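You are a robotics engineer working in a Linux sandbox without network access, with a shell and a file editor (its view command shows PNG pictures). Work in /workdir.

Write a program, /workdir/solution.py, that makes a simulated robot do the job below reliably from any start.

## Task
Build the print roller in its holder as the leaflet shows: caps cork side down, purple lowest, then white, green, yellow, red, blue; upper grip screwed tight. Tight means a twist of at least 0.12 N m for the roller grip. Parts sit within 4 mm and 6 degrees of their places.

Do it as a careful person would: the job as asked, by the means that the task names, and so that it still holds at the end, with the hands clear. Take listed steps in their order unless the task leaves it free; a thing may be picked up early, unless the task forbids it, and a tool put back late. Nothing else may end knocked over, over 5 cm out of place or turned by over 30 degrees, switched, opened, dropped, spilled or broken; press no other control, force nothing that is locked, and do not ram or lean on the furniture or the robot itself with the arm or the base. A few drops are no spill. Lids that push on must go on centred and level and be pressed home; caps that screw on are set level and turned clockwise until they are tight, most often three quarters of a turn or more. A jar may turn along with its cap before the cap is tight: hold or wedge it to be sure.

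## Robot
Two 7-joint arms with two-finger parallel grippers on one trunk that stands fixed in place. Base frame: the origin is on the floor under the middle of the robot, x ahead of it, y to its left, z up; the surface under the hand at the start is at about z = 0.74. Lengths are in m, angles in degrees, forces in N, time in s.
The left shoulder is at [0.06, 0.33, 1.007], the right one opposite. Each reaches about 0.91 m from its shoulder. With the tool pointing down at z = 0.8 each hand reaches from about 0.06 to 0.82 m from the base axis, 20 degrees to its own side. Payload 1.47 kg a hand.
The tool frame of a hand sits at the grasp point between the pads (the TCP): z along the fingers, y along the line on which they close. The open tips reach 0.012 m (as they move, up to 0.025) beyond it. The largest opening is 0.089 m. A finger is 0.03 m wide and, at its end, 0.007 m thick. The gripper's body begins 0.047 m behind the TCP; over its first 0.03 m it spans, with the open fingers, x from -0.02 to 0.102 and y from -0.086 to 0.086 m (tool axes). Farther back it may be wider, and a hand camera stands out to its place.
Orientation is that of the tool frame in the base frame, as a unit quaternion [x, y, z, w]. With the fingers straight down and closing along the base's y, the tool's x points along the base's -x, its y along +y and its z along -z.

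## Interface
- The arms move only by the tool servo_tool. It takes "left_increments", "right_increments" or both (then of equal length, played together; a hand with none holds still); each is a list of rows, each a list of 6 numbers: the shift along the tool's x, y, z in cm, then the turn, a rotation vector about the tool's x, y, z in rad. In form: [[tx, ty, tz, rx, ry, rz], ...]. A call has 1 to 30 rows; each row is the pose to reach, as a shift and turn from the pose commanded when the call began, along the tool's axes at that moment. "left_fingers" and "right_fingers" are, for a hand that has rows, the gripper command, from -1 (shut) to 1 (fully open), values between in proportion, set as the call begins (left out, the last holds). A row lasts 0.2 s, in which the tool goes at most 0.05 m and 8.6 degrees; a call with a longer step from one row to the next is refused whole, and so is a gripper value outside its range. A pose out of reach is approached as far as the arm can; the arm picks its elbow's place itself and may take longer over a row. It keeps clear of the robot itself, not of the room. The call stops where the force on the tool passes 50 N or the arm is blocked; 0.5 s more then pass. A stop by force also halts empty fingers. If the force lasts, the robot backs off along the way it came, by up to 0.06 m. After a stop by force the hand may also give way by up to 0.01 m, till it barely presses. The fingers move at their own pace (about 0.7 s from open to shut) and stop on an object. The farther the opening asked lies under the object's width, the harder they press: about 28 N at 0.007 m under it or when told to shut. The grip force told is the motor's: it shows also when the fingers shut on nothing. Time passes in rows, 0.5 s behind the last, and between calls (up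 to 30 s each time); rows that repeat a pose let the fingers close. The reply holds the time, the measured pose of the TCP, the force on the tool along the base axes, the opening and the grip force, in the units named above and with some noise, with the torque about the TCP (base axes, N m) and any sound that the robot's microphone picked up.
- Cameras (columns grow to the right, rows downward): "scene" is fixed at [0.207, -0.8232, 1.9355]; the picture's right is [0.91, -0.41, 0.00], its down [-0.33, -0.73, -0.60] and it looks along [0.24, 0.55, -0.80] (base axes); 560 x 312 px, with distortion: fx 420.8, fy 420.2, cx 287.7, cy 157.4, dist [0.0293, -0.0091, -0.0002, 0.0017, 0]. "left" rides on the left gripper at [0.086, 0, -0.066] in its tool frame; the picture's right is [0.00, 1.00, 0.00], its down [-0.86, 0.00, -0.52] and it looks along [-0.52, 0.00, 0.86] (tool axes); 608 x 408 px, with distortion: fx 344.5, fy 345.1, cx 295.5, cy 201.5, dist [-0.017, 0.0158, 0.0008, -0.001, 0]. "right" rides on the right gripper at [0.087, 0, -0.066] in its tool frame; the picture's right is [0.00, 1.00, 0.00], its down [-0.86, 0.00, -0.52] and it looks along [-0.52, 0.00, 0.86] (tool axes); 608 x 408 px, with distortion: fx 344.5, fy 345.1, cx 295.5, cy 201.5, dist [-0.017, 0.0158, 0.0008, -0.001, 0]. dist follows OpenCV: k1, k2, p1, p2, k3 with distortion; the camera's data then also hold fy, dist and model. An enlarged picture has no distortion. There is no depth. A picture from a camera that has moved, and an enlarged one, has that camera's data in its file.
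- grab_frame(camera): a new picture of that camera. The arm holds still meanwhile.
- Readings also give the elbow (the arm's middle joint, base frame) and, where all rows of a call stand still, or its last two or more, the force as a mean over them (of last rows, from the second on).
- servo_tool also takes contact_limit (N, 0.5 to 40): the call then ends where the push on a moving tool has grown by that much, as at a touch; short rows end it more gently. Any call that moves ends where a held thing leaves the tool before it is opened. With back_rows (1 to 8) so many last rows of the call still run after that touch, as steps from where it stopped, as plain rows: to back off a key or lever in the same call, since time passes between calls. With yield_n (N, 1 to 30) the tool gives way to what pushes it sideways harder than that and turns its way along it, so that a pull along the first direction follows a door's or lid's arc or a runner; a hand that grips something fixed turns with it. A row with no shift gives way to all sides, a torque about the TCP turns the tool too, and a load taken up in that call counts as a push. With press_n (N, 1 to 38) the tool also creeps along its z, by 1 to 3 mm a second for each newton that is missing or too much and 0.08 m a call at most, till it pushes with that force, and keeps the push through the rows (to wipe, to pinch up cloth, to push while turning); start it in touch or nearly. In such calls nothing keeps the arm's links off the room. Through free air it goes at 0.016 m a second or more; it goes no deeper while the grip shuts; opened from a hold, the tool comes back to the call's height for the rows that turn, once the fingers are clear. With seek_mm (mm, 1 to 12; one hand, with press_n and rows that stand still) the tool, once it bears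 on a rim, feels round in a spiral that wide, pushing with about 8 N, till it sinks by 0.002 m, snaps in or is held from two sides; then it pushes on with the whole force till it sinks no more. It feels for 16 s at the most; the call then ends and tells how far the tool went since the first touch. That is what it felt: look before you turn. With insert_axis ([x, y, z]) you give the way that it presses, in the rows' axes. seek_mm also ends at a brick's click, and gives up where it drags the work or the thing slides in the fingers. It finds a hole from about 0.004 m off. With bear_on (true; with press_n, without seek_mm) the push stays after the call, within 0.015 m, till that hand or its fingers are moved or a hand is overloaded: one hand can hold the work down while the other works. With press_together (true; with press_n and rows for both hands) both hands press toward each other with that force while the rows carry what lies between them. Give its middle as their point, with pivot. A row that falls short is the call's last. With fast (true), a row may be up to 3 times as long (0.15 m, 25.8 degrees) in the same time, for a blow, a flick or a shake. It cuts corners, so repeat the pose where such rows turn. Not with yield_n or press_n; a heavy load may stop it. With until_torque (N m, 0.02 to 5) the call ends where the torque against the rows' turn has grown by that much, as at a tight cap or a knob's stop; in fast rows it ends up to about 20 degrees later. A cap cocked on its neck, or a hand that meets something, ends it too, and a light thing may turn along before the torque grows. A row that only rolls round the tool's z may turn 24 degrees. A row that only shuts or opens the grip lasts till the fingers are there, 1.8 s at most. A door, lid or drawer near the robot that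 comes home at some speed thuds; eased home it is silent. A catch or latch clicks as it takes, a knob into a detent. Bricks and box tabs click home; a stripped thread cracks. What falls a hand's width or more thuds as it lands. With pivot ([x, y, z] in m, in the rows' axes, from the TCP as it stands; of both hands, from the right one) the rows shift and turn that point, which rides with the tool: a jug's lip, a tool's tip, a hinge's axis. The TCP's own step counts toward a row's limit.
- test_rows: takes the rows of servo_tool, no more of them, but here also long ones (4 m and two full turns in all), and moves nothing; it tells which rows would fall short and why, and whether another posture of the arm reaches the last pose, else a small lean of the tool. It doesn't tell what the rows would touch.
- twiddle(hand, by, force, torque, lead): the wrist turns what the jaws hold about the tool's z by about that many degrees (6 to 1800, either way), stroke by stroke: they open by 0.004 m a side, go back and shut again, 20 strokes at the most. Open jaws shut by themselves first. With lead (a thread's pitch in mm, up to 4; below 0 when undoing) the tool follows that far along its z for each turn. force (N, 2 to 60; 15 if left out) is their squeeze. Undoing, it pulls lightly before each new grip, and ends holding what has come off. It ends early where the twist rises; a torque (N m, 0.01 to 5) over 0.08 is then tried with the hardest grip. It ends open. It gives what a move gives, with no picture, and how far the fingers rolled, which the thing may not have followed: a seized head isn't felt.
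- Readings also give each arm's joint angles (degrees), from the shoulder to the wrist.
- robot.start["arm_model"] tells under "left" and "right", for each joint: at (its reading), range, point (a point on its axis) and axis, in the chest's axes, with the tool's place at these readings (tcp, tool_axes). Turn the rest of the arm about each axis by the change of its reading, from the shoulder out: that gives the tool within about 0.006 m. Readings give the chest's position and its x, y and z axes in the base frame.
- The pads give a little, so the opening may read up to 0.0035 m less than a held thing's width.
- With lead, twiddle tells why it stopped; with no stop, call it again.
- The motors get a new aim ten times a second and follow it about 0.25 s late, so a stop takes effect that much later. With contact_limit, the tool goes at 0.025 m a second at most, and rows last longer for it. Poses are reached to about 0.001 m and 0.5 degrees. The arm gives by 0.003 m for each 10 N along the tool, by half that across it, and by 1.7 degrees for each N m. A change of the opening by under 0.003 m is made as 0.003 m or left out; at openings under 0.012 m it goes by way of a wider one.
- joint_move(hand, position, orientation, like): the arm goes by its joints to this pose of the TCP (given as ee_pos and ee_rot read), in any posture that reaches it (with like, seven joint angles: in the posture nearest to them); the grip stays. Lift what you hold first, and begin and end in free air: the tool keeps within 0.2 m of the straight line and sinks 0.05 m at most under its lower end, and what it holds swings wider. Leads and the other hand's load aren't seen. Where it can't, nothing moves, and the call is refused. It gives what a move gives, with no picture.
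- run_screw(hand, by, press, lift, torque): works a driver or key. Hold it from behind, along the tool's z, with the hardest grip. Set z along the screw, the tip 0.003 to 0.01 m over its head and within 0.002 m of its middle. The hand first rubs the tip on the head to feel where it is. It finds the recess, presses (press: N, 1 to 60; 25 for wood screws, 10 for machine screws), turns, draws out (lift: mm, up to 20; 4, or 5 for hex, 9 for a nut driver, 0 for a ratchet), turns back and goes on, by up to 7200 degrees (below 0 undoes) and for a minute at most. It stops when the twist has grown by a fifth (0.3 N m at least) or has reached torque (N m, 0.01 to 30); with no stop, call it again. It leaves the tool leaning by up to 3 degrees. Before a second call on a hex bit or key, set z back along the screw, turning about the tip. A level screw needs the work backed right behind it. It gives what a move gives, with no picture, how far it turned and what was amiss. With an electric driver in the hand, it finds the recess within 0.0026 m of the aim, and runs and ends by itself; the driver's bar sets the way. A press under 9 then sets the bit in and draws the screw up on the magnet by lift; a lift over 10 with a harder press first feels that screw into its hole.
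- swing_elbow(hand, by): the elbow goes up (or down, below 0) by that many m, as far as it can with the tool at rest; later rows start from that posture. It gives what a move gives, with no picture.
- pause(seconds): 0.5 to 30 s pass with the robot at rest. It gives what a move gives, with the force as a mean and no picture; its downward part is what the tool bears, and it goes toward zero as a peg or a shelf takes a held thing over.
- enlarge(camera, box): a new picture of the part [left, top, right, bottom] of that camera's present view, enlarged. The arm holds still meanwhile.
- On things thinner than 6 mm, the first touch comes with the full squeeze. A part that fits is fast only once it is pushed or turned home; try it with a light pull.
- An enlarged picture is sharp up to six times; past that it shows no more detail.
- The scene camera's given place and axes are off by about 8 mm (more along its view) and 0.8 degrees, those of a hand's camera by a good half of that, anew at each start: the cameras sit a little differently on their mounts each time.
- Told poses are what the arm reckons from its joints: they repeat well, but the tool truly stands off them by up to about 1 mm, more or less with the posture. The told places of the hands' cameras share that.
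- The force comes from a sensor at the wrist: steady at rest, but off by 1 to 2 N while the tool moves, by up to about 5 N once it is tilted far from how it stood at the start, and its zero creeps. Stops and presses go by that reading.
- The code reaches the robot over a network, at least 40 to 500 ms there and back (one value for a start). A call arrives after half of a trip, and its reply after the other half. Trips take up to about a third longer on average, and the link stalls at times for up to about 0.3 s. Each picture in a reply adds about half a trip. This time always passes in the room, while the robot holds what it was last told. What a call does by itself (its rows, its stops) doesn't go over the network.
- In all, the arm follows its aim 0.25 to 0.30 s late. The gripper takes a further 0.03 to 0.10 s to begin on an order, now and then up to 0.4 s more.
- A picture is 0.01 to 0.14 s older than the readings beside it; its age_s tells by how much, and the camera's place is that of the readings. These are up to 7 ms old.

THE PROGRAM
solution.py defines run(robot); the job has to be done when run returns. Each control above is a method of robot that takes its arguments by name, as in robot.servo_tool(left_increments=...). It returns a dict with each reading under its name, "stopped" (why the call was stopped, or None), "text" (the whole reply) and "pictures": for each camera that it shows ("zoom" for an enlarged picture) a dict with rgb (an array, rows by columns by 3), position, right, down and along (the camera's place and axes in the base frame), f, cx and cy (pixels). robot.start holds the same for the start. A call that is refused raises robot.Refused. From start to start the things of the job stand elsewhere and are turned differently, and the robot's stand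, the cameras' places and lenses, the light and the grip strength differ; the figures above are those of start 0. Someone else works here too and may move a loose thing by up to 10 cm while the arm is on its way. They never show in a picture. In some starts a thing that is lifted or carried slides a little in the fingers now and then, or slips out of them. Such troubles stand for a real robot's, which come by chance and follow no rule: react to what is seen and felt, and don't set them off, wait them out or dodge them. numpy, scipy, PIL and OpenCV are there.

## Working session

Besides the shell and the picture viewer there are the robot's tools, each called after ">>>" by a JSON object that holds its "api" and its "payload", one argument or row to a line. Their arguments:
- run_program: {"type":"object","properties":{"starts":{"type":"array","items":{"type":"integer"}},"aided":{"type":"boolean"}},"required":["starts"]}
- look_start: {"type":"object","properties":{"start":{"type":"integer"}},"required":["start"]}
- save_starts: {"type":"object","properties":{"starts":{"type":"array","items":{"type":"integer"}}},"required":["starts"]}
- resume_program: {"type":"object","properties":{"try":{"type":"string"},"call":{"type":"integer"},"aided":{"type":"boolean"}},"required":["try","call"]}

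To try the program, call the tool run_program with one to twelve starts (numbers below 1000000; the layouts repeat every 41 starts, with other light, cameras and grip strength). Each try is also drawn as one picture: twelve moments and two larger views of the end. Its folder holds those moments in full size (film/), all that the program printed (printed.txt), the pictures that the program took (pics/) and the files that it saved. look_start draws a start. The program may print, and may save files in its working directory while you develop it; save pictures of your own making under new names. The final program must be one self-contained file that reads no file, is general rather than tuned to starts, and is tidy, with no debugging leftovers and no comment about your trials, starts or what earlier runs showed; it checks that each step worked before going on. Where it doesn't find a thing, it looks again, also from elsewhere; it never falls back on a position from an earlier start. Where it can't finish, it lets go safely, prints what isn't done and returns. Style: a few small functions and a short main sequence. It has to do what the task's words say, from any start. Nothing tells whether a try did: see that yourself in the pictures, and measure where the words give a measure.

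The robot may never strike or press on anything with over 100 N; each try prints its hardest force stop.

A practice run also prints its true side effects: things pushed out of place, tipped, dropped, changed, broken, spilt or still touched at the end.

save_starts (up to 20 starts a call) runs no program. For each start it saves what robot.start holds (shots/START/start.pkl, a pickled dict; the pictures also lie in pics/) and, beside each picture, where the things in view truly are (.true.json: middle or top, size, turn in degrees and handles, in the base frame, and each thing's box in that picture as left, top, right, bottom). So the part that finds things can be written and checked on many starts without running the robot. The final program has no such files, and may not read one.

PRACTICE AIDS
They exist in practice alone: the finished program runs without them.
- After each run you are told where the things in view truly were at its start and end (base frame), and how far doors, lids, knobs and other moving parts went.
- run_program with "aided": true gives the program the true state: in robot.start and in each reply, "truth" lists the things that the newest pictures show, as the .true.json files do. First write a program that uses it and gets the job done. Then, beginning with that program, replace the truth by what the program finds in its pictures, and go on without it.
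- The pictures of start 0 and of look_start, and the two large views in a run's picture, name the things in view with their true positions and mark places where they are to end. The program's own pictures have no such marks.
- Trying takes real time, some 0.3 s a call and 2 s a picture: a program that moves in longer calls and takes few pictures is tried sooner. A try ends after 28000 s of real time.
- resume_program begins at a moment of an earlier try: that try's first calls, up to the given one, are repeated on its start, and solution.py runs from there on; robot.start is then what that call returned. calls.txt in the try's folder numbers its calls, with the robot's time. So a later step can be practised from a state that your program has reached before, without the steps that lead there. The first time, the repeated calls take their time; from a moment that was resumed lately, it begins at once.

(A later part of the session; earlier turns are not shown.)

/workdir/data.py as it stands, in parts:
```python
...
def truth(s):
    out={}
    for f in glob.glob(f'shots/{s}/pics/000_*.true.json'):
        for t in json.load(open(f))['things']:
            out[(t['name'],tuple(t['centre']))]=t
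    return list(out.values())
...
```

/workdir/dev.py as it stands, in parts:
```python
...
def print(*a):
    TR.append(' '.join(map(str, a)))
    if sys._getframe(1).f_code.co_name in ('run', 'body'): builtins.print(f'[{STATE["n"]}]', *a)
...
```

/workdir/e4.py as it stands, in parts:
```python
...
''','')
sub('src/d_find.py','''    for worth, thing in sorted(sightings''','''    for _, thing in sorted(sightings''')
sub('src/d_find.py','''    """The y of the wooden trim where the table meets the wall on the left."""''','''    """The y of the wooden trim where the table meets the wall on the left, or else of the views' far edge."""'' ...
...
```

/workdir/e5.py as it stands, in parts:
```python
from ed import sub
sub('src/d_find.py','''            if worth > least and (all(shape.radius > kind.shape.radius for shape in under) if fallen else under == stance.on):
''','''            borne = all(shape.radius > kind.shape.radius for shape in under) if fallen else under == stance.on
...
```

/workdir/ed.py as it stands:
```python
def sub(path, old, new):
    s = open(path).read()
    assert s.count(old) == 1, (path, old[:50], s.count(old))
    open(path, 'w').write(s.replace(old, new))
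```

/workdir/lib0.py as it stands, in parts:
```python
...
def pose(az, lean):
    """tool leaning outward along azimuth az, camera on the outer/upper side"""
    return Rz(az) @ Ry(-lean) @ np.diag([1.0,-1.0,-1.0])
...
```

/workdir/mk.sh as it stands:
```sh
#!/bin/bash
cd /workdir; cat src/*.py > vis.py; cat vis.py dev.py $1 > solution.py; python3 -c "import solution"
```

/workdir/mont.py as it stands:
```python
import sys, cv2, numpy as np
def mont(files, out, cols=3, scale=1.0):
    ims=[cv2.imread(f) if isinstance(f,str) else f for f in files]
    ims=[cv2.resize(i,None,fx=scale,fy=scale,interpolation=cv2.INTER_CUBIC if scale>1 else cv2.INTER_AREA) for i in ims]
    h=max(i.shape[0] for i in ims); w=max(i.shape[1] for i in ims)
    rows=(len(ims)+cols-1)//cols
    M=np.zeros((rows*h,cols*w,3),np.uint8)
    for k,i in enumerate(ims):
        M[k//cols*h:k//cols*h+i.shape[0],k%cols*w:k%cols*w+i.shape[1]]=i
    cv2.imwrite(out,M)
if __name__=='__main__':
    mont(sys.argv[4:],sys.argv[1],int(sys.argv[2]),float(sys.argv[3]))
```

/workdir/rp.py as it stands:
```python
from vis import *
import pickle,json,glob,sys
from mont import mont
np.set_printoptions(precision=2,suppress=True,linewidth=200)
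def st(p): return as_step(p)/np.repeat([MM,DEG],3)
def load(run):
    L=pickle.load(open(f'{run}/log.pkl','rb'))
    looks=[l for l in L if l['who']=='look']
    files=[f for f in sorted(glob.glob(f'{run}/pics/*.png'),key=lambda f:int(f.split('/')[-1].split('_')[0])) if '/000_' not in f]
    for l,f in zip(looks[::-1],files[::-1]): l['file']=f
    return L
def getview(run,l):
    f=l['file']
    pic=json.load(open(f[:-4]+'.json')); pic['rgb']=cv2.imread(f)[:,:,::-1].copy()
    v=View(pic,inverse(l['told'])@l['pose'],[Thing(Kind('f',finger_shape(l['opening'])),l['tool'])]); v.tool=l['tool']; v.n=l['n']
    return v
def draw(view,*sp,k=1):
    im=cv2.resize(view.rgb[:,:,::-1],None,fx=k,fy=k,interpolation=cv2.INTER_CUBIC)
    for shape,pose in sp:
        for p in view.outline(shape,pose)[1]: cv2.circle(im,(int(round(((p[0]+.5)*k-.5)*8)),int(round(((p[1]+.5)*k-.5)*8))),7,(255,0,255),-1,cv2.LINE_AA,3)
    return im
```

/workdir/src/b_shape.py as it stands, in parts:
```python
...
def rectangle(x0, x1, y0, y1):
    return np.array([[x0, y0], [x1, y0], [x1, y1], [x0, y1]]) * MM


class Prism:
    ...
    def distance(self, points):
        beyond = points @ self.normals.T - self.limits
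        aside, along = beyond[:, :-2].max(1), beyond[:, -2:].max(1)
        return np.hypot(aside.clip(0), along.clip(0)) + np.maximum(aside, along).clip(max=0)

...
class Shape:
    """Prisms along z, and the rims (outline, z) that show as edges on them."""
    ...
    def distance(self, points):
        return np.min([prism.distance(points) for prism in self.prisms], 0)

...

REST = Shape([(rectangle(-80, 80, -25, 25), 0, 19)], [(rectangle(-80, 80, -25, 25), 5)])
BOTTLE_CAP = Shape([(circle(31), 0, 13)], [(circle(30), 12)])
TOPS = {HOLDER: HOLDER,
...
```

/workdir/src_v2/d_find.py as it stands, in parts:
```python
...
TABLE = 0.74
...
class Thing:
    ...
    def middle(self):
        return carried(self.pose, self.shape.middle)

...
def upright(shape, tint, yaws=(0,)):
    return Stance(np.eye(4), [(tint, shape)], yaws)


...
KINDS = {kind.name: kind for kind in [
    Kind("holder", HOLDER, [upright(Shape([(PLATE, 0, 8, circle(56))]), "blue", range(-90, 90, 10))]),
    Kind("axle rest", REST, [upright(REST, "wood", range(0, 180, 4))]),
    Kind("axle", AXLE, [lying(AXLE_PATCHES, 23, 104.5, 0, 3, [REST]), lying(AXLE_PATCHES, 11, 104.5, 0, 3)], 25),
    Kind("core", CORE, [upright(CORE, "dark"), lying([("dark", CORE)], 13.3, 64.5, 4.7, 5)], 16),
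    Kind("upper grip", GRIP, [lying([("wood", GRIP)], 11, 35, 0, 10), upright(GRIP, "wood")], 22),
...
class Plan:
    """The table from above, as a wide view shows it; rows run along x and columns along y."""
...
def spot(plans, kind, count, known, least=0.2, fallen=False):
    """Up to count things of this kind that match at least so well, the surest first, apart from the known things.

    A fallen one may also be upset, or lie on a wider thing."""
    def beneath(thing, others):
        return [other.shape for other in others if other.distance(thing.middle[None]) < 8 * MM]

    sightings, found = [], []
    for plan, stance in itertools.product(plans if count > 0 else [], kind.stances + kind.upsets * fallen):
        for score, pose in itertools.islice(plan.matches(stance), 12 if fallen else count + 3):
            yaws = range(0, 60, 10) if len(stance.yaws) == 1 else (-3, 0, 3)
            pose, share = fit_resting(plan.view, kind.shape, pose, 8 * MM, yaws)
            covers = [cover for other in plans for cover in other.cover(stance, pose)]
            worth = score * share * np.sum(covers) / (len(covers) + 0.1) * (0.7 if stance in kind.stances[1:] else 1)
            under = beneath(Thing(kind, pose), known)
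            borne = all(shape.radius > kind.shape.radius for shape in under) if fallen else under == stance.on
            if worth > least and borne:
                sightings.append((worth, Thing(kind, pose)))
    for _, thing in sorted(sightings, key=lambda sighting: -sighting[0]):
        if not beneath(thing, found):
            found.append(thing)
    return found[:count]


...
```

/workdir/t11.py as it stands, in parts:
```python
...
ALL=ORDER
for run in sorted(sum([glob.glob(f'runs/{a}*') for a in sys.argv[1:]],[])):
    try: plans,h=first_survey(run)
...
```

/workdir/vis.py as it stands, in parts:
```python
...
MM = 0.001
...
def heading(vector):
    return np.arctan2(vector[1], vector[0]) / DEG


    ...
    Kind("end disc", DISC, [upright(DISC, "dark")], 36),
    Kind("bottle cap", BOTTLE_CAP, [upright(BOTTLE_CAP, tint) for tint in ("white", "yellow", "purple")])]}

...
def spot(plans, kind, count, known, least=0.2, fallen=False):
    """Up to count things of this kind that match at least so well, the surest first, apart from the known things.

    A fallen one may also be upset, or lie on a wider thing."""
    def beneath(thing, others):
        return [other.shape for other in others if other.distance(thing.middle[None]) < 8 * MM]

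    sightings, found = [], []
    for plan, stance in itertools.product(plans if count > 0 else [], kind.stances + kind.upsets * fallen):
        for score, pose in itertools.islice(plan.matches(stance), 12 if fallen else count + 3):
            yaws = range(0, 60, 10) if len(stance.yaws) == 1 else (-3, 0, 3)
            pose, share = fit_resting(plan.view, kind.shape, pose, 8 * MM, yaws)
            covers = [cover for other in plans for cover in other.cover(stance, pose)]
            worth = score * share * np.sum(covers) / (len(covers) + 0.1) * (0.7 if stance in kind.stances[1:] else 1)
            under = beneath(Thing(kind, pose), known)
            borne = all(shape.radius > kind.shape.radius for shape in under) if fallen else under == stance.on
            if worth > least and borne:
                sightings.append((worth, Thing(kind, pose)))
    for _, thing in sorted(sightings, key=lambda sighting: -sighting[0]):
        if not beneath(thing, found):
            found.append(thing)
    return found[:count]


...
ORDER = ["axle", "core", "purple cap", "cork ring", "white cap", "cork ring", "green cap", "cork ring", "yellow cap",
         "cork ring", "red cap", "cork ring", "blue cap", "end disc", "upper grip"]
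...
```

View /workdir/v/a.png

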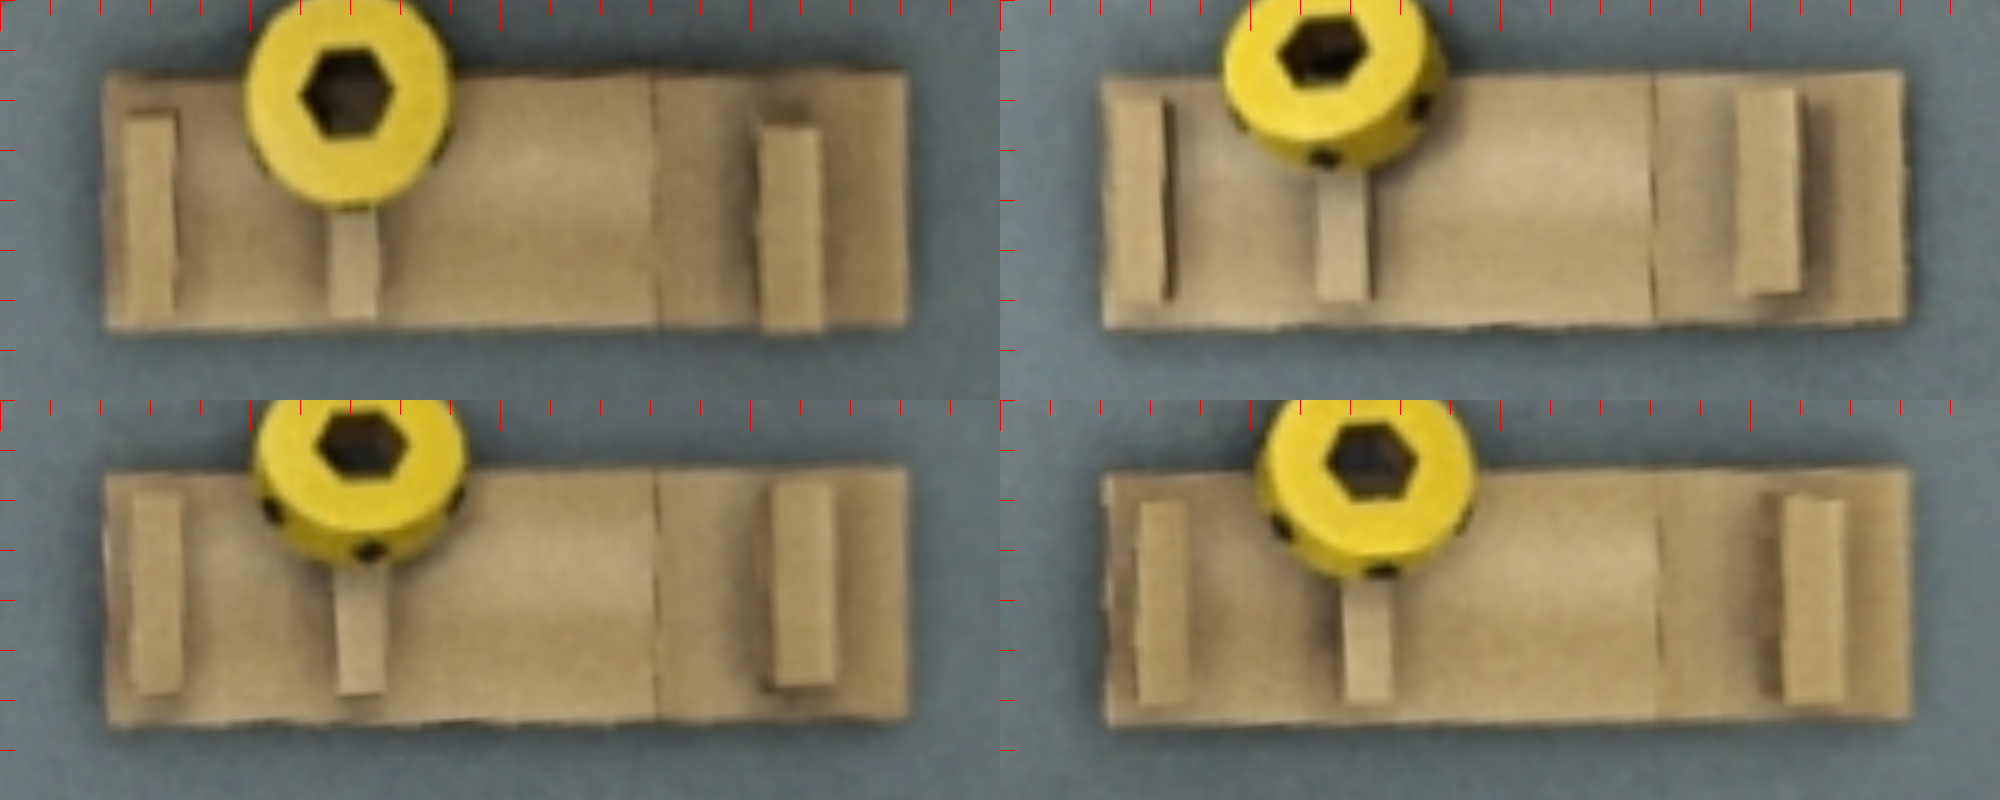

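```bash
cd /workdir && cat > e6.py <<'EOF'
from ed import sub
sub('src/b_shape.py','''REST = Shape([(rectangle(-80, 80, -25, 25), 0, 19)], [(rectangle(-80, 80, -25, 25), 5)])
''','''BOARD = rectangle(-80, 80, -25, 25)
RIBS = [(rectangle(x0, x1, -20, 20), 5, top) for x0, x1, top in [(-75, -65, 12), (-35, -25, 12), (54, 66, 19)]]
REST = Shape([(BOARD, 0, 5)] + RIBS, [(BOARD, 5)] + [(outline, top) for outline, _, top in RIBS])
''')
sub('src/d_find.py','''[upright(REST, "wood", range(0, 180, 4))]''','''[upright(Shape([(BOARD, 0, 19)]), "wood", range(0, 180, 4))]''')
sub('src/d_find.py','''        return [other.shape for other in others if other.distance(thing.middle[None]) < 8 * MM]
''','''        plumb = np.linspace(thing.middle, [*thing.middle[:2], TABLE], 4)
        return [other.shape for other in others if other.distance(plumb).min() < 8 * MM]
''')
sub('src/d_find.py','''            yaws = range(0, 60, 10) if len(stance.yaws) == 1 else (-3, 0, 3)
''','''            yaws = range(0, 60, 10) if len(stance.yaws) == 1 else (-3, 0, 3) + (177, 180, 183) * (kind.shape is REST)
''')
EOF
python3 e6.py; ./mk.sh; cat > t30.py <<'EOF'
# the rest's orientation in recorded first and later surveys
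from rp import *
from data import truth
for run in sorted(glob.glob('runs/042_*')+glob.glob('runs/039_*')):
    L=load(run); s=int(run.split('start')[1])%41
    T=[t for t in truth(s) if t['name']=='axle rest']
    St=[l for l in L if l['who']=='state']; h=Thing(KINDS['holder'],np.array(St[0]['built'][0][1]))
    looks=[l for l in L if l['who']=='look' and not l['zoom']]
    groups=[[l for l in looks if l['n']<=St[0]['n']][-8:]]
    later=[l for l in looks if l['n']>St[0]['n']][:8]
    out=[]
    for g in groups+[later]*bool(later):
        plans=[Plan(getview(run,l)) for l in g]
        r=spot(plans,KINDS['axle rest'],1,[h])
        a=spot(plans,KINDS['axle'],1,[h]+r,0.4) if g is not later else []
        out.append([(np.round(t.middle*1000),round(heading(t.pose[:3,0 if t.shape is REST else 2]))) for t in r+a])
    print(run,T and (T[0]['centre'],T[0].get('turn')),out,flush=True)
EOF
python3 t30.py | cut -c1-260
```

```text
runs/039_start0 ([0.669, 0.171, 0.749], None) [[(array([665., 172., 750.]), 7), (array([687., 174., 763.]), 8)], [(array([669., 172., 750.]), 7)]]
runs/039_start1 ([0.601, 0.207, 0.749], None) [[(array([597., 206., 749.]), 4), (array([621., 208., 763.]), 4)]]
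runs/039_start2 [] [[(array([678., 257., 750.]), 19), (array([697., 267., 763.]), 19)]]
runs/039_start29 ([0.605, 0.216, 0.749], None) [[(array([601., 218., 749.]), 4), (array([624., 219., 763.]), 4)]]
runs/039_start3 ([0.545, 0.139, 0.749], None) [[(array([546., 139., 750.]), 11), (array([565., 143., 763.]), 11)]]
runs/039_start4 ([0.667, 0.164, 0.749], None) [[(array([663., 163., 750.]), 0), (array([688., 161., 763.]), 1)]]
runs/039_start5 ([0.591, 0.195, 0.749], None) [[(array([585., 196., 750.]), -6), (array([609., 194., 763.]), -5)]]
runs/039_start6 ([0.599, 0.213, 0.749], None) [[(array([595., 212., 749.]), 6), (array([618., 217., 763.]), 6)]]
runs/042_start48 ([0.613, 0.089, 0.749], None) [[(array([609.,  90., 750.]), -19), (array([632.,  84., 763.]), -19)]]
runs/042_start49 ([0.616, 0.305, 0.749], None) [[(array([609., 307., 750.]), -1), (array([634., 306., 763.]), -1)]]
runs/042_start50 [] [[(array([574., 143., 750.]), 11), (array([598., 150., 763.]), 11)]]
runs/042_start51 ([0.604, 0.205, 0.749], None) [[(array([601., 205., 749.]), 0), (array([625., 205., 763.]), 0)], [(array([603., 206., 750.]), 0)]]
runs/042_start52 [] [[(array([499., 193., 750.]), 36), (array([514., 205., 763.]), 36)]]
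runs/042_start53 ([0.601, 0.225, 0.749], None) [[(array([596., 225., 750.]), 3), (array([619., 226., 763.]), 3)], [(array([601., 226., 750.]), 2)]]
runs/042_start54 ([0.601, 0.101, 0.749], None) [[(array([596., 101., 750.]), -5), (array([620., 101., 763.]), -5)]]
runs/042_start55 ([0.602, 0.041, 0.749], None) [[(array([599.,  40., 750.]), 6), (array([622.,  42., 763.]), 5)]]
runs/042_start56 ([0.597, 0.217, 0.749], None) [[(array([593., 217., 750.]), 0), (array([616., 220., 763.]), 0)]]
runs/042_start67 ([0.608, 0.229, 0.749], None) [[(array([604., 228., 750.]), 18), (array([626., 235., 763.]), 18)], [(array([609., 230., 750.]), 18)]]
runs/042_start68 ([0.494, 0.159, 0.749], None) [[(array([495., 158., 750.]), -17)]]
runs/042_start69 ([0.675, 0.293, 0.749], None) [[(array([669., 294., 750.]), -16), (array([692., 288., 763.]), -16)]]
```

```bash
cd /workdir && grep -E "examine|survey" runs/042_start68/trace.txt | cut -c1-200; for r in runs/042_* runs/039_*; do echo -n "$r "; grep -m1 -E "Bench.survey" $r/trace.txt | cut -c1-50 | tr '\n' ' '; awk '/Bench.survey/{exit} /Bench.examine/{print}' $r/trace.txt | cut -c1-150; echo; done
```

```text
   fit examine #63 share 0.81 [ 0.5  0.1  0.1  0.1  0.  -0. ]
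Bench.examine [61-63] t=123 cpu=1.7 ('axle', np.True_, array([512.6, 154.5, 763.1]), 90)
Bench.survey [43-63] t=123 cpu=53.2 axle r(0.496,0.158|0.750) core(0.699,-0.066|0.804) upper (0.502,-0.083|0.751) purple(0.608,-0.408|0.746) white (0.672,0.222|0.746) green (0.527,-0.159|0.746) yellow
runs/042_start48 Bench.survey [43-61] t=87 cpu=34.8 axle r(0.617,0. 
runs/042_start49 Bench.survey [38-56] t=88 cpu=37.6 axle r(0.614,0. 
runs/042_start50 Bench.survey [43-61] t=107 cpu=37.5 axle r(0.575,0 
runs/042_start51 Bench.survey [43-61] t=110 cpu=36.7 axle r(0.602,0 
runs/042_start52 Bench.survey [41-59] t=107 cpu=35.9 axle r(0.498,0 
runs/042_start53 Bench.survey [43-64] t=110 cpu=36.2 axle r(0.596,0 
runs/042_start54 Bench.survey [43-61] t=92 cpu=39.1 axle r(0.600,0. 
runs/042_start55 Bench.survey [41-59] t=90 cpu=36.4 axle r(0.596,0. 
runs/042_start56 Bench.survey [41-59] t=83 cpu=36.8 axle r(0.594,0. 
runs/042_start67 Bench.survey [43-61] t=89 cpu=35.3 axle r(0.607,0. 
runs/042_start68 Bench.survey [43-63] t=123 cpu=53.2 axle r(0.496,0 Bench.examine [61-63] t=123 cpu=1.7 ('axle', np.True_, array([512.6, 154.5, 763.1]), 90)

runs/042_start69 Bench.survey [41-59] t=98 cpu=36.9 axle r(0.674,0. 
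runs/039_start0 Bench.survey [41-55] t=86 cpu=27.3 axle r(0.667,0. 
runs/039_start1 Bench.survey [41-55] t=99 cpu=27.6 axle r(0.605,0. 
runs/039_start2 Bench.survey [41-55] t=83 cpu=28.1 axle r(0.677,0. 
runs/039_start29 Bench.survey [41-55] t=104 cpu=28.5 axle r(0.605,0 
runs/039_start3 Bench.survey [43-57] t=102 cpu=29.8 axle r(0.549,0 
runs/039_start4 Bench.survey [41-55] t=93 cpu=30.2 axle r(0.670,0. 
runs/039_start5 Bench.survey [41-55] t=82 cpu=29.0 axle r(0.585,0. 
runs/039_start6 Bench.survey [43-57] t=97 cpu=28.3 axle r(0.598,0. 
```

```bash
cd /workdir && cat > t31.py <<'EOF'
# worths in recorded first surveys
from rp import *
import vis,inspect
src=inspect.getsource(vis.spot).replace("for _, thing in","for worth, thing in").replace("            found.append(thing)","            thing.worth=worth; found.append(thing)")
exec(src,vis.__dict__)
for run in sorted(sum([glob.glob(f'runs/{a}*') for a in sys.argv[1:]],[])):
    L=load(run)
    St=[l for l in L if l['who']=='state']; h=Thing(KINDS['holder'],np.array(St[0]['built'][0][1]))
    lo=[l['n'] for l in L if l['who']=='look' and l['zoom'] and l['n']<44][-1]
    looks=[l for l in L if l['who']=='look' and not l['zoom'] and lo<l['n']<=St[0]['n']][:8]
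    plans=[Plan(getview(run,l)) for l in looks]; loose=[]; out=[]
    for name,kind in KINDS.items():
        count={"axle rest":1,"bottle cap":0}.get(name,ORDER.count(name))
        f=vis.spot(plans,kind,count+1,[h]+loose,0.1) if count else []
        loose+=f[:count]
        if count: out.append(f'{name[:3]}{f[count-1].worth*100:.0f}'+(f'/{f[count].worth*100:.0f}' if len(f)>count else '') if len(f)>=count else name[:3]+'--')
    print(run[5:],len(plans),' '.join(out),flush=True)
EOF
export OMP_NUM_THREADS=1; python3 t31.py 042_start4 042_start5[0-2] 042_start6 > v/q0.txt 2>&1 & python3 t31.py 042_start5[3-6] 039_start[0-3] > v/q1.txt 2>&1; wait; cat v/q0.txt v/q1.txt
```

```text
042_start48 8 axl48 axl53 cor77/39 upp70/18 pur82/13 whi85/11 gre89 yel62/13 red87 blu86 cor79/25 end67/17
042_start49 8 axl46 axl64/13 cor78/25 upp87/21 pur89/11 whi94/11 gre88 yel61/19 red79/16 blu94 cor81/20 end66/18
042_start50 8 axl42 axl57/15 cor80/21 upp78/18 pur86/15 whi66/15 gre83 yel83/19 red80 blu82 cor69/23 end69/18
042_start51 8 axl41 axl66/15 cor72/35 upp95/20 pur86/15 whi77/12 gre85 yel77/19 red81/17 blu86 cor70/26 end73/16
042_start52 8 axl45 axl54 cor73/15 upp63/23 pur87/14 whi69 gre86 yel63/16 red72/14 blu83 cor80/25 end63/16
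042_start67 8 axl47 axl59/18 cor69/32 upp98/20 pur89/13 whi73 gre87 yel76/13 red81/19 blu89 cor72/23 end68/11
042_start68 8 axl41 axl35 cor71/41 upp79/21 pur83 whi87/11 gre86 yel66/15 red86/16 blu88 cor77/22 end69/16
042_start69 8 axl46 axl61/17 cor72/41 upp89/27 pur93/11 whi76/10 gre85 yel79/13 red86/16 blu81 cor62/24 end79/11
039_start0 6 axl42 axl63 cor65/34 upp48/20 pur84/12 whi74/10 gre87 yel71/13 red95/16 blu84 cor74/28 end76
039_start1 6 axl43 axl65/13 cor65/24 upp63/21 pur82 whi87 gre85 yel71/12 red85/15 blu86 cor81/24 end65/16
039_start2 6 axl47 axl59 cor73/37 upp70/43 pur88/11 whi76/10 gre89 yel81/12 red83/15 blu84 cor71/22 end78/22
039_start29 6 axl40 axl64 cor73/18 upp75/23 pur90/11 whi90 gre87 yel67/13 red55/17 blu89 cor71/23 end65/17
039_start3 6 axl35/11 axl51/16 cor68/15 upp86/19 pur84/13 whi89/10 gre77 yel78/17 red93 blu90/10 cor71/21 end54/16
042_start53 8 axl47 axl71 cor68/30 upp79/20 pur88/11 whi92 gre87 yel84/14 red88/17 blu86 cor84/23 end71/15
042_start54 8 axl45 axl61 cor79/39 upp68/14 pur84/15 whi85/11 gre83 yel82/21 red90 blu83 cor77/21 end76/14
042_start55 8 axl40 axl68/18 cor71/37 upp82/26 pur84 whi81/12 gre90 yel69 red85 blu86 cor80/22 end69/26
042_start56 8 axl50 axl65/20 cor76/33 upp87/22 pur94/13 whi90 gre92 yel66/17 red75/16 blu87 cor78/26 end72/16
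```

```bash
cd /workdir && python3 - <<'EOF'
from ed import sub
sub('src/b_shape.py','[(BOARD, 5)] + [(outline, top) for outline, _, top in RIBS])','[(BOARD, 5), (RIBS[2][0], 19)])')
EOF
./mk.sh; export OMP_NUM_THREADS=1; python3 t30.py 2>&1 | cut -c1-230 > v/q0.txt & python3 t31.py 042_start5[0-2] 042_start68 039_start3 039_start29 2>&1 | cut -c1-50 > v/q1.txt; wait; cat v/q0.txt v/q1.txt
```

```text
runs/039_start0 ([0.669, 0.171, 0.749], None) [[(array([664., 170., 750.]), 8), (array([687., 174., 763.]), 8)], [(array([664., 170., 750.]), 8)]]
runs/039_start1 ([0.601, 0.207, 0.749], None) [[(array([597., 206., 749.]), 4), (array([621., 208., 763.]), 4)]]
runs/039_start2 [] [[(array([673., 256., 750.]), 19), (array([697., 267., 763.]), 19)]]
runs/039_start29 ([0.605, 0.216, 0.749], None) [[(array([601., 216., 749.]), 4), (array([624., 219., 763.]), 4)]]
runs/039_start3 ([0.545, 0.139, 0.749], None) [[(array([541., 138., 750.]), 11), (array([565., 143., 763.]), 11)]]
runs/039_start4 ([0.667, 0.164, 0.749], None) [[(array([663., 163., 750.]), 0), (array([688., 161., 763.]), 1)]]
runs/039_start5 ([0.591, 0.195, 0.749], None) [[(array([585., 196., 749.]), -6), (array([609., 194., 763.]), -5)]]
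runs/039_start6 ([0.599, 0.213, 0.749], None) [[(array([595., 212., 749.]), 6), (array([618., 217., 763.]), 6)]]
runs/042_start48 ([0.613, 0.089, 0.749], None) [[(array([609.,  90., 750.]), -19), (array([632.,  84., 763.]), -19)]]
runs/042_start49 ([0.616, 0.305, 0.749], None) [[(array([610., 307., 749.]), -1), (array([634., 306., 763.]), -1)]]
runs/042_start50 [] [[(array([574., 143., 750.]), 11), (array([598., 150., 763.]), 11)]]
runs/042_start51 ([0.604, 0.205, 0.749], None) [[(array([601., 205., 749.]), 0), (array([625., 205., 763.]), 0)], [(array([601., 205., 750.]), 0)]]
runs/042_start52 [] [[(array([495., 191., 750.]), 36), (array([514., 205., 763.]), 36)]]
runs/042_start53 ([0.601, 0.225, 0.749], None) [[(array([596., 225., 749.]), 3), (array([619., 226., 763.]), 3)], [(array([596., 226., 750.]), 3)]]
runs/042_start54 ([0.601, 0.101, 0.749], None) [[(array([595., 101., 749.]), -5), (array([620., 101., 763.]), -5)]]
runs/042_start55 ([0.602, 0.041, 0.749], None) [[(array([599.,  40., 750.]), 6), (array([622.,  42., 763.]), 5)]]
runs/042_start56 ([0.597, 0.217, 0.749], None) [[(array([594., 217., 749.]), 0), (array([616., 220., 763.]), 0)]]
runs/042_start67 ([0.608, 0.229, 0.749], None) [[(array([604., 228., 750.]), 18), (array([626., 235., 763.]), 18)], [(array([604., 228., 750.]), 18)]]
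runs/042_start68 ([0.494, 0.159, 0.749], None) [[(array([490., 160., 749.]), -17)]]
runs/042_start69 ([0.675, 0.293, 0.749], None) [[(array([669., 294., 750.]), -16), (array([692., 288., 763.]), -16)]]
039_start29 6 axl61 axl64 cor73/18 upp75/23 pur90/
039_start3 6 axl51/13 axl51/16 cor68/15 upp86/19 p
042_start50 8 axl61/14 axl57/15 cor80/21 upp78/18 
042_start51 8 axl62/11 axl66/15 cor72/35 upp95/20 
042_start52 8 axl59/11 axl54 cor73/15 upp63/23 pur
042_start68 8 axl52/11 axl35 cor71/41 upp79/21 pur
```

```bash
cd /workdir && ls && diff -r src_v2 src; wc -l src/*.py
```

```text
E0.pkl
an1.py
b1.py
b_exam.py
b_path.py
b_rest.py
col.pkl
col.py
data.py
dev.py
dims.py
dims2.py
dry.py
dry.sh
e1.py
e2.py
e3.py
e4.py
e5.py
e6.py
ed.py
holders.pkl
holders.py
kin.py
lg.py
lib0.py
mk.sh
mont.py
pics
res.py
rp.py
runs
shots
solution.py
src
src_v1
src_v2
st1.py
start0
stats.py
t1.py
t10.py
t11.py
t12.py
t13.py
t14.py
t15.py
t16.py
t17.py
t18.py
t19.py
t2.py
t20.py
t21.py
t22.py
t23.py
t24.py
t25.py
t26.py
t27.py
t28.py
t29.py
t3.py
t30.py
t31.py
t4.py
t5.py
t6.py
t7.py
t8.py
t9.py
tf.py
top.py
tplan.py
tplan2.py
tplan3.py
v
vis.py
x1.py
x_drop.py
x_fault.py
x_path.py
x_res.py
x_short.py
x_survey.py
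diff -r src_v2/b_shape.py src/b_shape.py
115c115,117
< REST = Shape([(rectangle(-80, 80, -25, 25), 0, 19)], [(rectangle(-80, 80, -25, 25), 5)])
---
> BOARD = rectangle(-80, 80, -25, 25)
> RIBS = [(rectangle(x0, x1, -20, 20), 5, top) for x0, x1, top in [(-75, -65, 12), (-35, -25, 12), (54, 66, 19)]]
> REST = Shape([(BOARD, 0, 5)] + RIBS, [(BOARD, 5), (RIBS[2][0], 19)])
diff -r src_v2/d_find.py src/d_find.py
76c76
<     Kind("axle rest", REST, [upright(REST, "wood", range(0, 180, 4))]),
---
>     Kind("axle rest", REST, [upright(Shape([(BOARD, 0, 19)]), "wood", range(0, 180, 4))]),
166c166,167
<         return [other.shape for other in others if other.distance(thing.middle[None]) < 8 * MM]
---
>         plumb = np.linspace(thing.middle, [*thing.middle[:2], TABLE], 4)
>         return [other.shape for other in others if other.distance(plumb).min() < 8 * MM]
171c172
<             yaws = range(0, 60, 10) if len(stance.yaws) == 1 else (-3, 0, 3)
---
>             yaws = range(0, 60, 10) if len(stance.yaws) == 1 else (-3, 0, 3) + (177, 180, 183) * (kind.shape is REST)
   78 src/a_geom.py
  123 src/b_shape.py
  127 src/c_view.py
  198 src/d_find.py
  211 src/e_arm.py
  205 src/f_bench.py
  399 src/g_hand.py
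  108 src/h_main.py
 1449 total
```

```bash
cd /workdir && cat src/a_geom.py src/b_shape.py src/c_view.py
```

```text
"""Builds the print roller in its holder.

The hands' cameras are calibrated on the holder, and the table is surveyed for the parts. Each part is picked up,
measured in the fingers against the top of what is built, lowered into place and checked from the side. The upper
grip is screwed on last. After a setback the table is surveyed afresh, and the work goes on from what is built.
"""
import collections
import functools
import heapq
import itertools

import cv2
import numpy as np
from scipy.optimize import least_squares
from scipy.spatial.transform import Rotation

MM = 0.001
DEG = np.pi / 180
UP = np.array([0.0, 0.0, 1.0])


# ---------------------------------------------------------------- poses (4 x 4 matrices)

def frame(rotation=None, at=(0, 0, 0)):
    pose = np.eye(4)
    if rotation is not None:
        pose[:3, :3] = rotation
    pose[:3, 3] = at
    return pose


def shift(x=0.0, y=0.0, z=0.0):
    return frame(at=(x, y, z))


def rotation_by(vector):
    return cv2.Rodrigues(np.asarray(vector, float))[0]


def turn(axis, degrees):
    return frame(rotation_by(np.eye(3)["xyz".index(axis)] * degrees * DEG))


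def nudge(step):
    """The pose of a six-vector: a shift, then a rotation vector."""
    return frame(rotation_by(step[3:]), step[:3])


def as_step(pose):
    return np.r_[pose[:3, 3], Rotation.from_matrix(pose[:3, :3]).as_rotvec()]


def inverse(pose):
    return frame(pose[:3, :3].T, -pose[:3, :3].T @ pose[:3, 3])


def distance(pose, other):
    """How far two poses are apart; a turn counts as the way of a point 8 cm out."""
    step = as_step(inverse(pose) @ other)
    return np.linalg.norm(step[:3]) + 0.08 * np.linalg.norm(step[3:])


def carried(pose, points):
    return np.asarray(points) @ pose[:3, :3].T + pose[:3, 3]


def heading(vector):
    return np.arctan2(vector[1], vector[0]) / DEG


def wrapped(angle, period=360.0):
    return (angle + period / 2) % period - period / 2


def leaning(azimuth, lean):
    """Fingers down, leaning toward the azimuth, with the camera on the upper side."""
    return turn("z", azimuth) @ turn("y", -lean) @ turn("x", 180)


# ---------------------------------------------------------------- shapes (drawn in mm)

def polygon(radius, corners):
    angles = np.arange(corners) * 2 * np.pi / corners
    return radius * MM * np.column_stack([np.cos(angles), np.sin(angles)])


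def circle(diameter):
    return polygon(diameter / 2, 48)


def hexagon(across_flats):
    return polygon(across_flats / np.sqrt(3), 6)


def rectangle(x0, x1, y0, y1):
    return np.array([[x0, y0], [x1, y0], [x1, y1], [x0, y1]]) * MM


class Prism:
    """A convex outline drawn up along z, with or without a hole through it."""

    def __init__(self, outline, low, high, hole=None):
        self.outline, self.low, self.high = outline, low * MM, high * MM
        self.hole = None if hole is None else Prism(hole, low, high)
        sides = np.roll(outline, -1, 0) - outline
        normals = np.column_stack([sides[:, 1], -sides[:, 0], 0 * sides[:, 0]])
        normals /= np.linalg.norm(normals, axis=1, keepdims=True)
        self.limits = np.r_[(normals[:, :2] * outline).sum(1), self.high, -self.low]
        self.normals = np.vstack([normals, UP, -UP])

    def crossed(self, starts, ways):
        """The share of each ray that runs through material."""
        rate = ways @ self.normals.T + 1e-12
        reach = (self.limits - starts @ self.normals.T) / rate
        share = np.where(rate > 0, reach, 1).min(1).clip(max=1) - np.where(rate < 0, reach, 0).max(1)
        return share.clip(0) - (self.hole.crossed(starts, ways) if self.hole else 0)

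    def distance(self, points):
        beyond = points @ self.normals.T - self.limits
        aside, along = beyond[:, :-2].max(1), beyond[:, -2:].max(1)
        return np.hypot(aside.clip(0), along.clip(0)) + np.maximum(aside, along).clip(max=0)

    def long_edges(self, eye):
        corners = self.outline
        if len(corners) > 6:
            radius = np.linalg.norm(corners[0])
            aside = np.arccos(radius / max(radius, np.linalg.norm(eye[:2])))
            angles = heading(eye) * DEG + np.array([-aside, aside])
            corners = radius * np.column_stack([np.cos(angles), np.sin(angles)])
        long = self.high - self.low > 15 * MM
        return [(np.r_[c, self.low], np.r_[c, self.high]) for c in corners if long]


class Shape:
    """Prisms along z, and the rims (outline, z) that show as edges on them."""

    def __init__(self, prisms, rims=()):
        self.prisms = [Prism(*prism) for prism in prisms]
        self.rims = [np.column_stack([outline, np.full(len(outline), z * MM)]) for outline, z in rims]
        self.length = max(prism.high for prism in self.prisms)
        self.radius = max(np.linalg.norm(prism.outline, axis=1).max() for prism in self.prisms)
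        self.middle = self.length / 2 * UP

    def distance(self, points):
        return np.min([prism.distance(points) for prism in self.prisms], 0)

    def hides(self, points, eye):
        ways = eye - points
        crossed = np.max([prism.crossed(points, ways) for prism in self.prisms], 0)
        return crossed * np.linalg.norm(ways, axis=1) > 0.3 * MM

    @functools.cache
    def inner_points(self):
        points = np.mgrid[-81:82:3, -60:61:3, 3:self.length / MM:4].reshape(3, -1).T * MM
        clear = [prism.hole.distance(points) > 2 * MM for prism in self.prisms if prism.hole]
        points = points[np.all([self.distance(points) < -2 * MM] + clear, 0)]
        return points[::len(points) // 200 + 1]

    def edges(self, eye):
        """Points on the edges that show from the eye, and their directions."""
        lines = [line for rim in self.rims for line in zip(rim, np.roll(rim, -1, 0))]
        lines += [line for prism in self.prisms for line in prism.long_edges(eye)]
        first, last = np.array(lines).transpose(1, 0, 2)
        lengths = np.linalg.norm(last - first, axis=1)
        counts = np.clip(np.round(lengths / (1.2 * MM)), 1, 24).astype(int)
        line = np.repeat(np.arange(len(counts)), counts)
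        share = np.concatenate([(np.arange(n) + 1) / (n + 1) for n in counts])
        points = first[line] + share[:, None] * (last - first)[line]
        shown = ~self.hides(points, eye)
        return points[shown], ((last - first) / lengths[:, None])[line][shown]


def washer(outline, hole, height):
    return Shape([(outline, 0, height, hole)], itertools.product([outline, hole], [0, height]))


PLATE = rectangle(-40, 40, -60, 60)
HOLDER = Shape([(PLATE, 0, 8), (circle(52.2), 8, 45.3, hexagon(22.7))],
               [(PLATE, 0), (PLATE, 8), (circle(52.2), 8), (circle(52.2), 45.7), (hexagon(22.7), 45.2)])
HANDLE, ROD = (hexagon(22.1), 1.2, 70), (circle(7.6), 70, 199)
AXLE = Shape([HANDLE, ROD, (circle(7), 199, 208)],
             [(hexagon(22.1), 1.2), (hexagon(22.1), 70), (circle(7.6), 70), (circle(5.5), 209)])
CORE = Shape([(circle(36.1), 0, 8), (hexagon(16), 8, 127.7), (hexagon(13.4), 127.7, 129)],
             [(circle(36.1), 0), (circle(36.1), 8), (hexagon(16), 8), (hexagon(16), 127.7),
              (hexagon(13.4), 129), (circle(8.6), 129)])
CAP = Shape([(circle(40.2), 0, 2, hexagon(16.75)), (circle(39.3), 2, 11.8, hexagon(16.75))],
            [(circle(40.2), 0), (circle(39.3), 11.7), (hexagon(16.75), 0), (hexagon(16.75), 12)])
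RING = washer(circle(31.1), circle(19.25), 8)
DISC = washer(circle(36.2), hexagon(16.8), 8)
GRIP = Shape([(hexagon(22.1), 0, 68.6), (hexagon(19.1), 68.6, 70.1)],
             [(hexagon(22.1), 0), (circle(8.4), 0), (hexagon(22.1), 68.6), (hexagon(19.1), 70.1)])

BOARD = rectangle(-80, 80, -25, 25)
RIBS = [(rectangle(x0, x1, -20, 20), 5, top) for x0, x1, top in [(-75, -65, 12), (-35, -25, 12), (54, 66, 19)]]
REST = Shape([(BOARD, 0, 5)] + RIBS, [(BOARD, 5), (RIBS[2][0], 19)])
BOTTLE_CAP = Shape([(circle(31), 0, 13)], [(circle(30), 12)])
TOPS = {HOLDER: HOLDER,
        AXLE: Shape([(circle(7.6), 150, 199), (circle(7), 199, 208)], [(circle(7), 207), (circle(5.5), 209)]),
        CORE: Shape([(hexagon(16), 100, 127.7), (hexagon(13.4), 127.7, 129)],
                    [(hexagon(16), 127.7), (hexagon(13.4), 129), (circle(8.6), 129)])}
GRIP_HOLE = Shape([(hexagon(22.1), 0, 1)], [(circle(8.4), 0)])

# ---------------------------------------------------------------- fitting shapes to pictures

class View:
    """A picture without distortion, with its camera's pose and the things that stand in its way."""

    def __init__(self, picture, mount_error, screens=()):
        self.f, self.centre = picture["f"], np.array([picture["cx"], picture["cy"]])
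        self.rgb = picture["rgb"]
        if "dist" in picture:
            plain = np.array([[self.f, 0, self.centre[0]], [0, self.f, self.centre[1]], [0, 0, 1]])
            lens = plain.copy()
            lens[1, 1] = picture["fy"]
            self.rgb = cv2.undistort(self.rgb, lens, np.asarray(picture["dist"], float), None, plain)
        axes = np.column_stack([picture["right"], picture["down"], picture["along"]])
        self.told = frame(Rotation.from_matrix(axes).as_matrix(), picture["position"])
        self.pose = self.told @ mount_error
        self.screens = list(screens)

    def project(self, points):
        local = carried(inverse(self.pose), points)
        return self.centre + self.f * local[..., :2] / np.maximum(local[..., 2:], 1e-3)

    def shows(self, points):
        pixels = self.project(points)
        shown = ((pixels > 4) & (pixels < np.array(self.rgb.shape[1::-1]) - 5)).all(1)
        for thing in self.screens:
            back = inverse(thing.pose)
            shown &= ~thing.shape.hides(carried(back, points), carried(back, self.pose[:3, 3]))
        return shown

    def pixels_per_m(self, point):
        return self.f / max(carried(inverse(self.pose), point)[2], 0.02)

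    def sample(self, image, pixels):
        pixels = np.asarray(pixels, np.float32)
        return cv2.remap(image, pixels[..., 0], pixels[..., 1], cv2.INTER_LINEAR,
                         borderMode=cv2.BORDER_REPLICATE)

    def outline(self, shape, pose):
        """The shape's visible edge points (in its own frame), their pixels and their normals."""
        points, ways = shape.edges(carried(inverse(pose), self.pose[:3, 3]))
        shown = self.shows(carried(pose, points))
        points, ways = points[shown], ways[shown]
        pixels = self.project(carried(pose, points))
        along = self.project(carried(pose, points + 0.1 * MM * ways)) - pixels
        along /= np.linalg.norm(along, axis=1, keepdims=True) + 1e-12
        return points, pixels, along[:, ::-1] * [1, -1]

    def smooth(self, blur):
        """The picture on a scale that evens out light and shade, and the grain of its gradient."""
        image = cv2.GaussianBlur(np.sqrt(self.rgb.astype(np.float32) + 4), (0, 0), blur)
        grain = np.median(np.linalg.norm(image[::4, 2::4] - image[::4, :-2:4], axis=2)) / 2
        return image, max(grain, 0.004)


def best_overlap(view, shape, guesses, reach):
    """Slides each guess across the picture, up to reach, to where its edges match best."""
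    scale = view.pixels_per_m(carried(guesses[0], shape.middle))
    stride = max(1.0, 0.4 * MM * scale, reach * scale / 20)
    image, grain = view.smooth(stride)
    dy, dx = np.gradient(image, axis=(0, 1))
    tensor = np.dstack([(dx * dx).sum(2), (dx * dy).sum(2), (dy * dy).sum(2)])
    span = np.arange(-int(reach * scale / stride), int(reach * scale / stride) + 1) * stride
    moves = np.array(list(itertools.product(span, span)))
    best = (-1.0, guesses[0])
    for guess in guesses:
        points, pixels, normals = view.outline(shape, guess)
        if len(points) < 8:
            continue
        xx, xy, yy = view.sample(tensor, pixels[:, None] + moves).transpose(2, 0, 1)
        nx, ny = normals[:, :1], normals[:, 1:]
        across = xx * nx * nx + 2 * xy * nx * ny + yy * ny * ny
        whole = xx + yy + (3 * grain) ** 2
        scores = ((across / whole) ** 4 * whole ** 0.2).mean(0)
        if scores.max() > best[0]:
            depth = carried(inverse(view.pose), carried(guess, points))[:, 2].mean()
            move = view.pose[:3, :2] @ moves[scores.argmax()] * depth / view.f
            best = (scores.max(), shift(*move) @ guess)
    return best[1]


def edge_offsets(view, image, pixels, normals, window):
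    """For each pixel, how far along its normal the likeliest edge lies, and how strong it is."""
    steps = np.arange(-int(window) - 2, int(window) + 3)
    along = normals[:, ::-1] * [1, -1]
    line = pixels[:, None] + steps[:, None] * normals[:, None]
    profile = np.mean([view.sample(image, line + k * along[:, None]) for k in (-1.5, 0, 1.5)], 0)
    slope = np.linalg.norm(profile[:, 2:] - profile[:, :-2], axis=2) / 2
    before, here, after = slope[:, :-2], slope[:, 1:-1], slope[:, 2:]
    peaks = np.where((here >= before) & (here > after), here, 0)
    pick = np.arange(len(pixels)), (np.sqrt(peaks) * np.exp(-(steps[2:-2] / window) ** 2)).argmax(1)
    bend = np.minimum(before[pick] - 2 * here[pick] + after[pick], -1e-9)
    fraction = np.clip((before[pick] - after[pick]) / (2 * bend), -0.5, 0.5)
    return steps[2:-2][pick[1]] + fraction, peaks[pick]


def fit_edges(view, shape, start, expected, pivot, spread):
    """Refines a pose, held near the expected one by the spread (mm, degrees) along the pivot's axes.

    Returns the pose and the share of the shape's visible edges that the picture confirms."""
    def pose_at(step):
        return pivot @ nudge(step) @ inverse(pivot) @ expected

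    spread = np.asarray(spread) * np.repeat([MM, DEG], 3)
    scale = view.pixels_per_m(carried(start, shape.middle))
    image, grain = view.smooth(max(0.8, 0.08 * MM * scale))
    step = as_step(inverse(pivot) @ start @ inverse(expected) @ pivot)
    for width in (1.6, 1.2, 0.9, 0.7, 0.5, 0.4, 0.4):
        points, pixels, normals = view.outline(shape, pose_at(step))
        if len(points) < 12:
            return start, 0.0
        window = max(2.0, width * MM * scale)
        offsets, strength = edge_offsets(view, image, pixels, normals, window)
        trust = strength ** 2 / (strength ** 2 + (4 * grain) ** 2)
        moved = [view.project(carried(pose_at(step + d), points)) for d in np.eye(6) * 1e-5]
        rates = np.column_stack([((m - pixels) * normals).sum(1) for m in moved]) / 1e-5
        noise = max(1.0, 0.3 * MM * scale)
        change = np.zeros(6)
        for _ in range(4):
            misses = offsets - rates @ change
            weights = trust / (1 + (misses / (0.4 * window)) ** 2) ** 2 / noise ** 2
            normal = rates.T @ (rates * weights[:, None]) + np.diag(spread ** -2.0)
            change = np.linalg.solve(normal, rates.T @ (weights * offsets) - step / spread ** 2)
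        step += change
    confirmed = (np.abs(misses) < max(1.0, 0.35 * MM * scale)) & (strength > 3 * grain)
    return pose_at(step), confirmed.mean()
```

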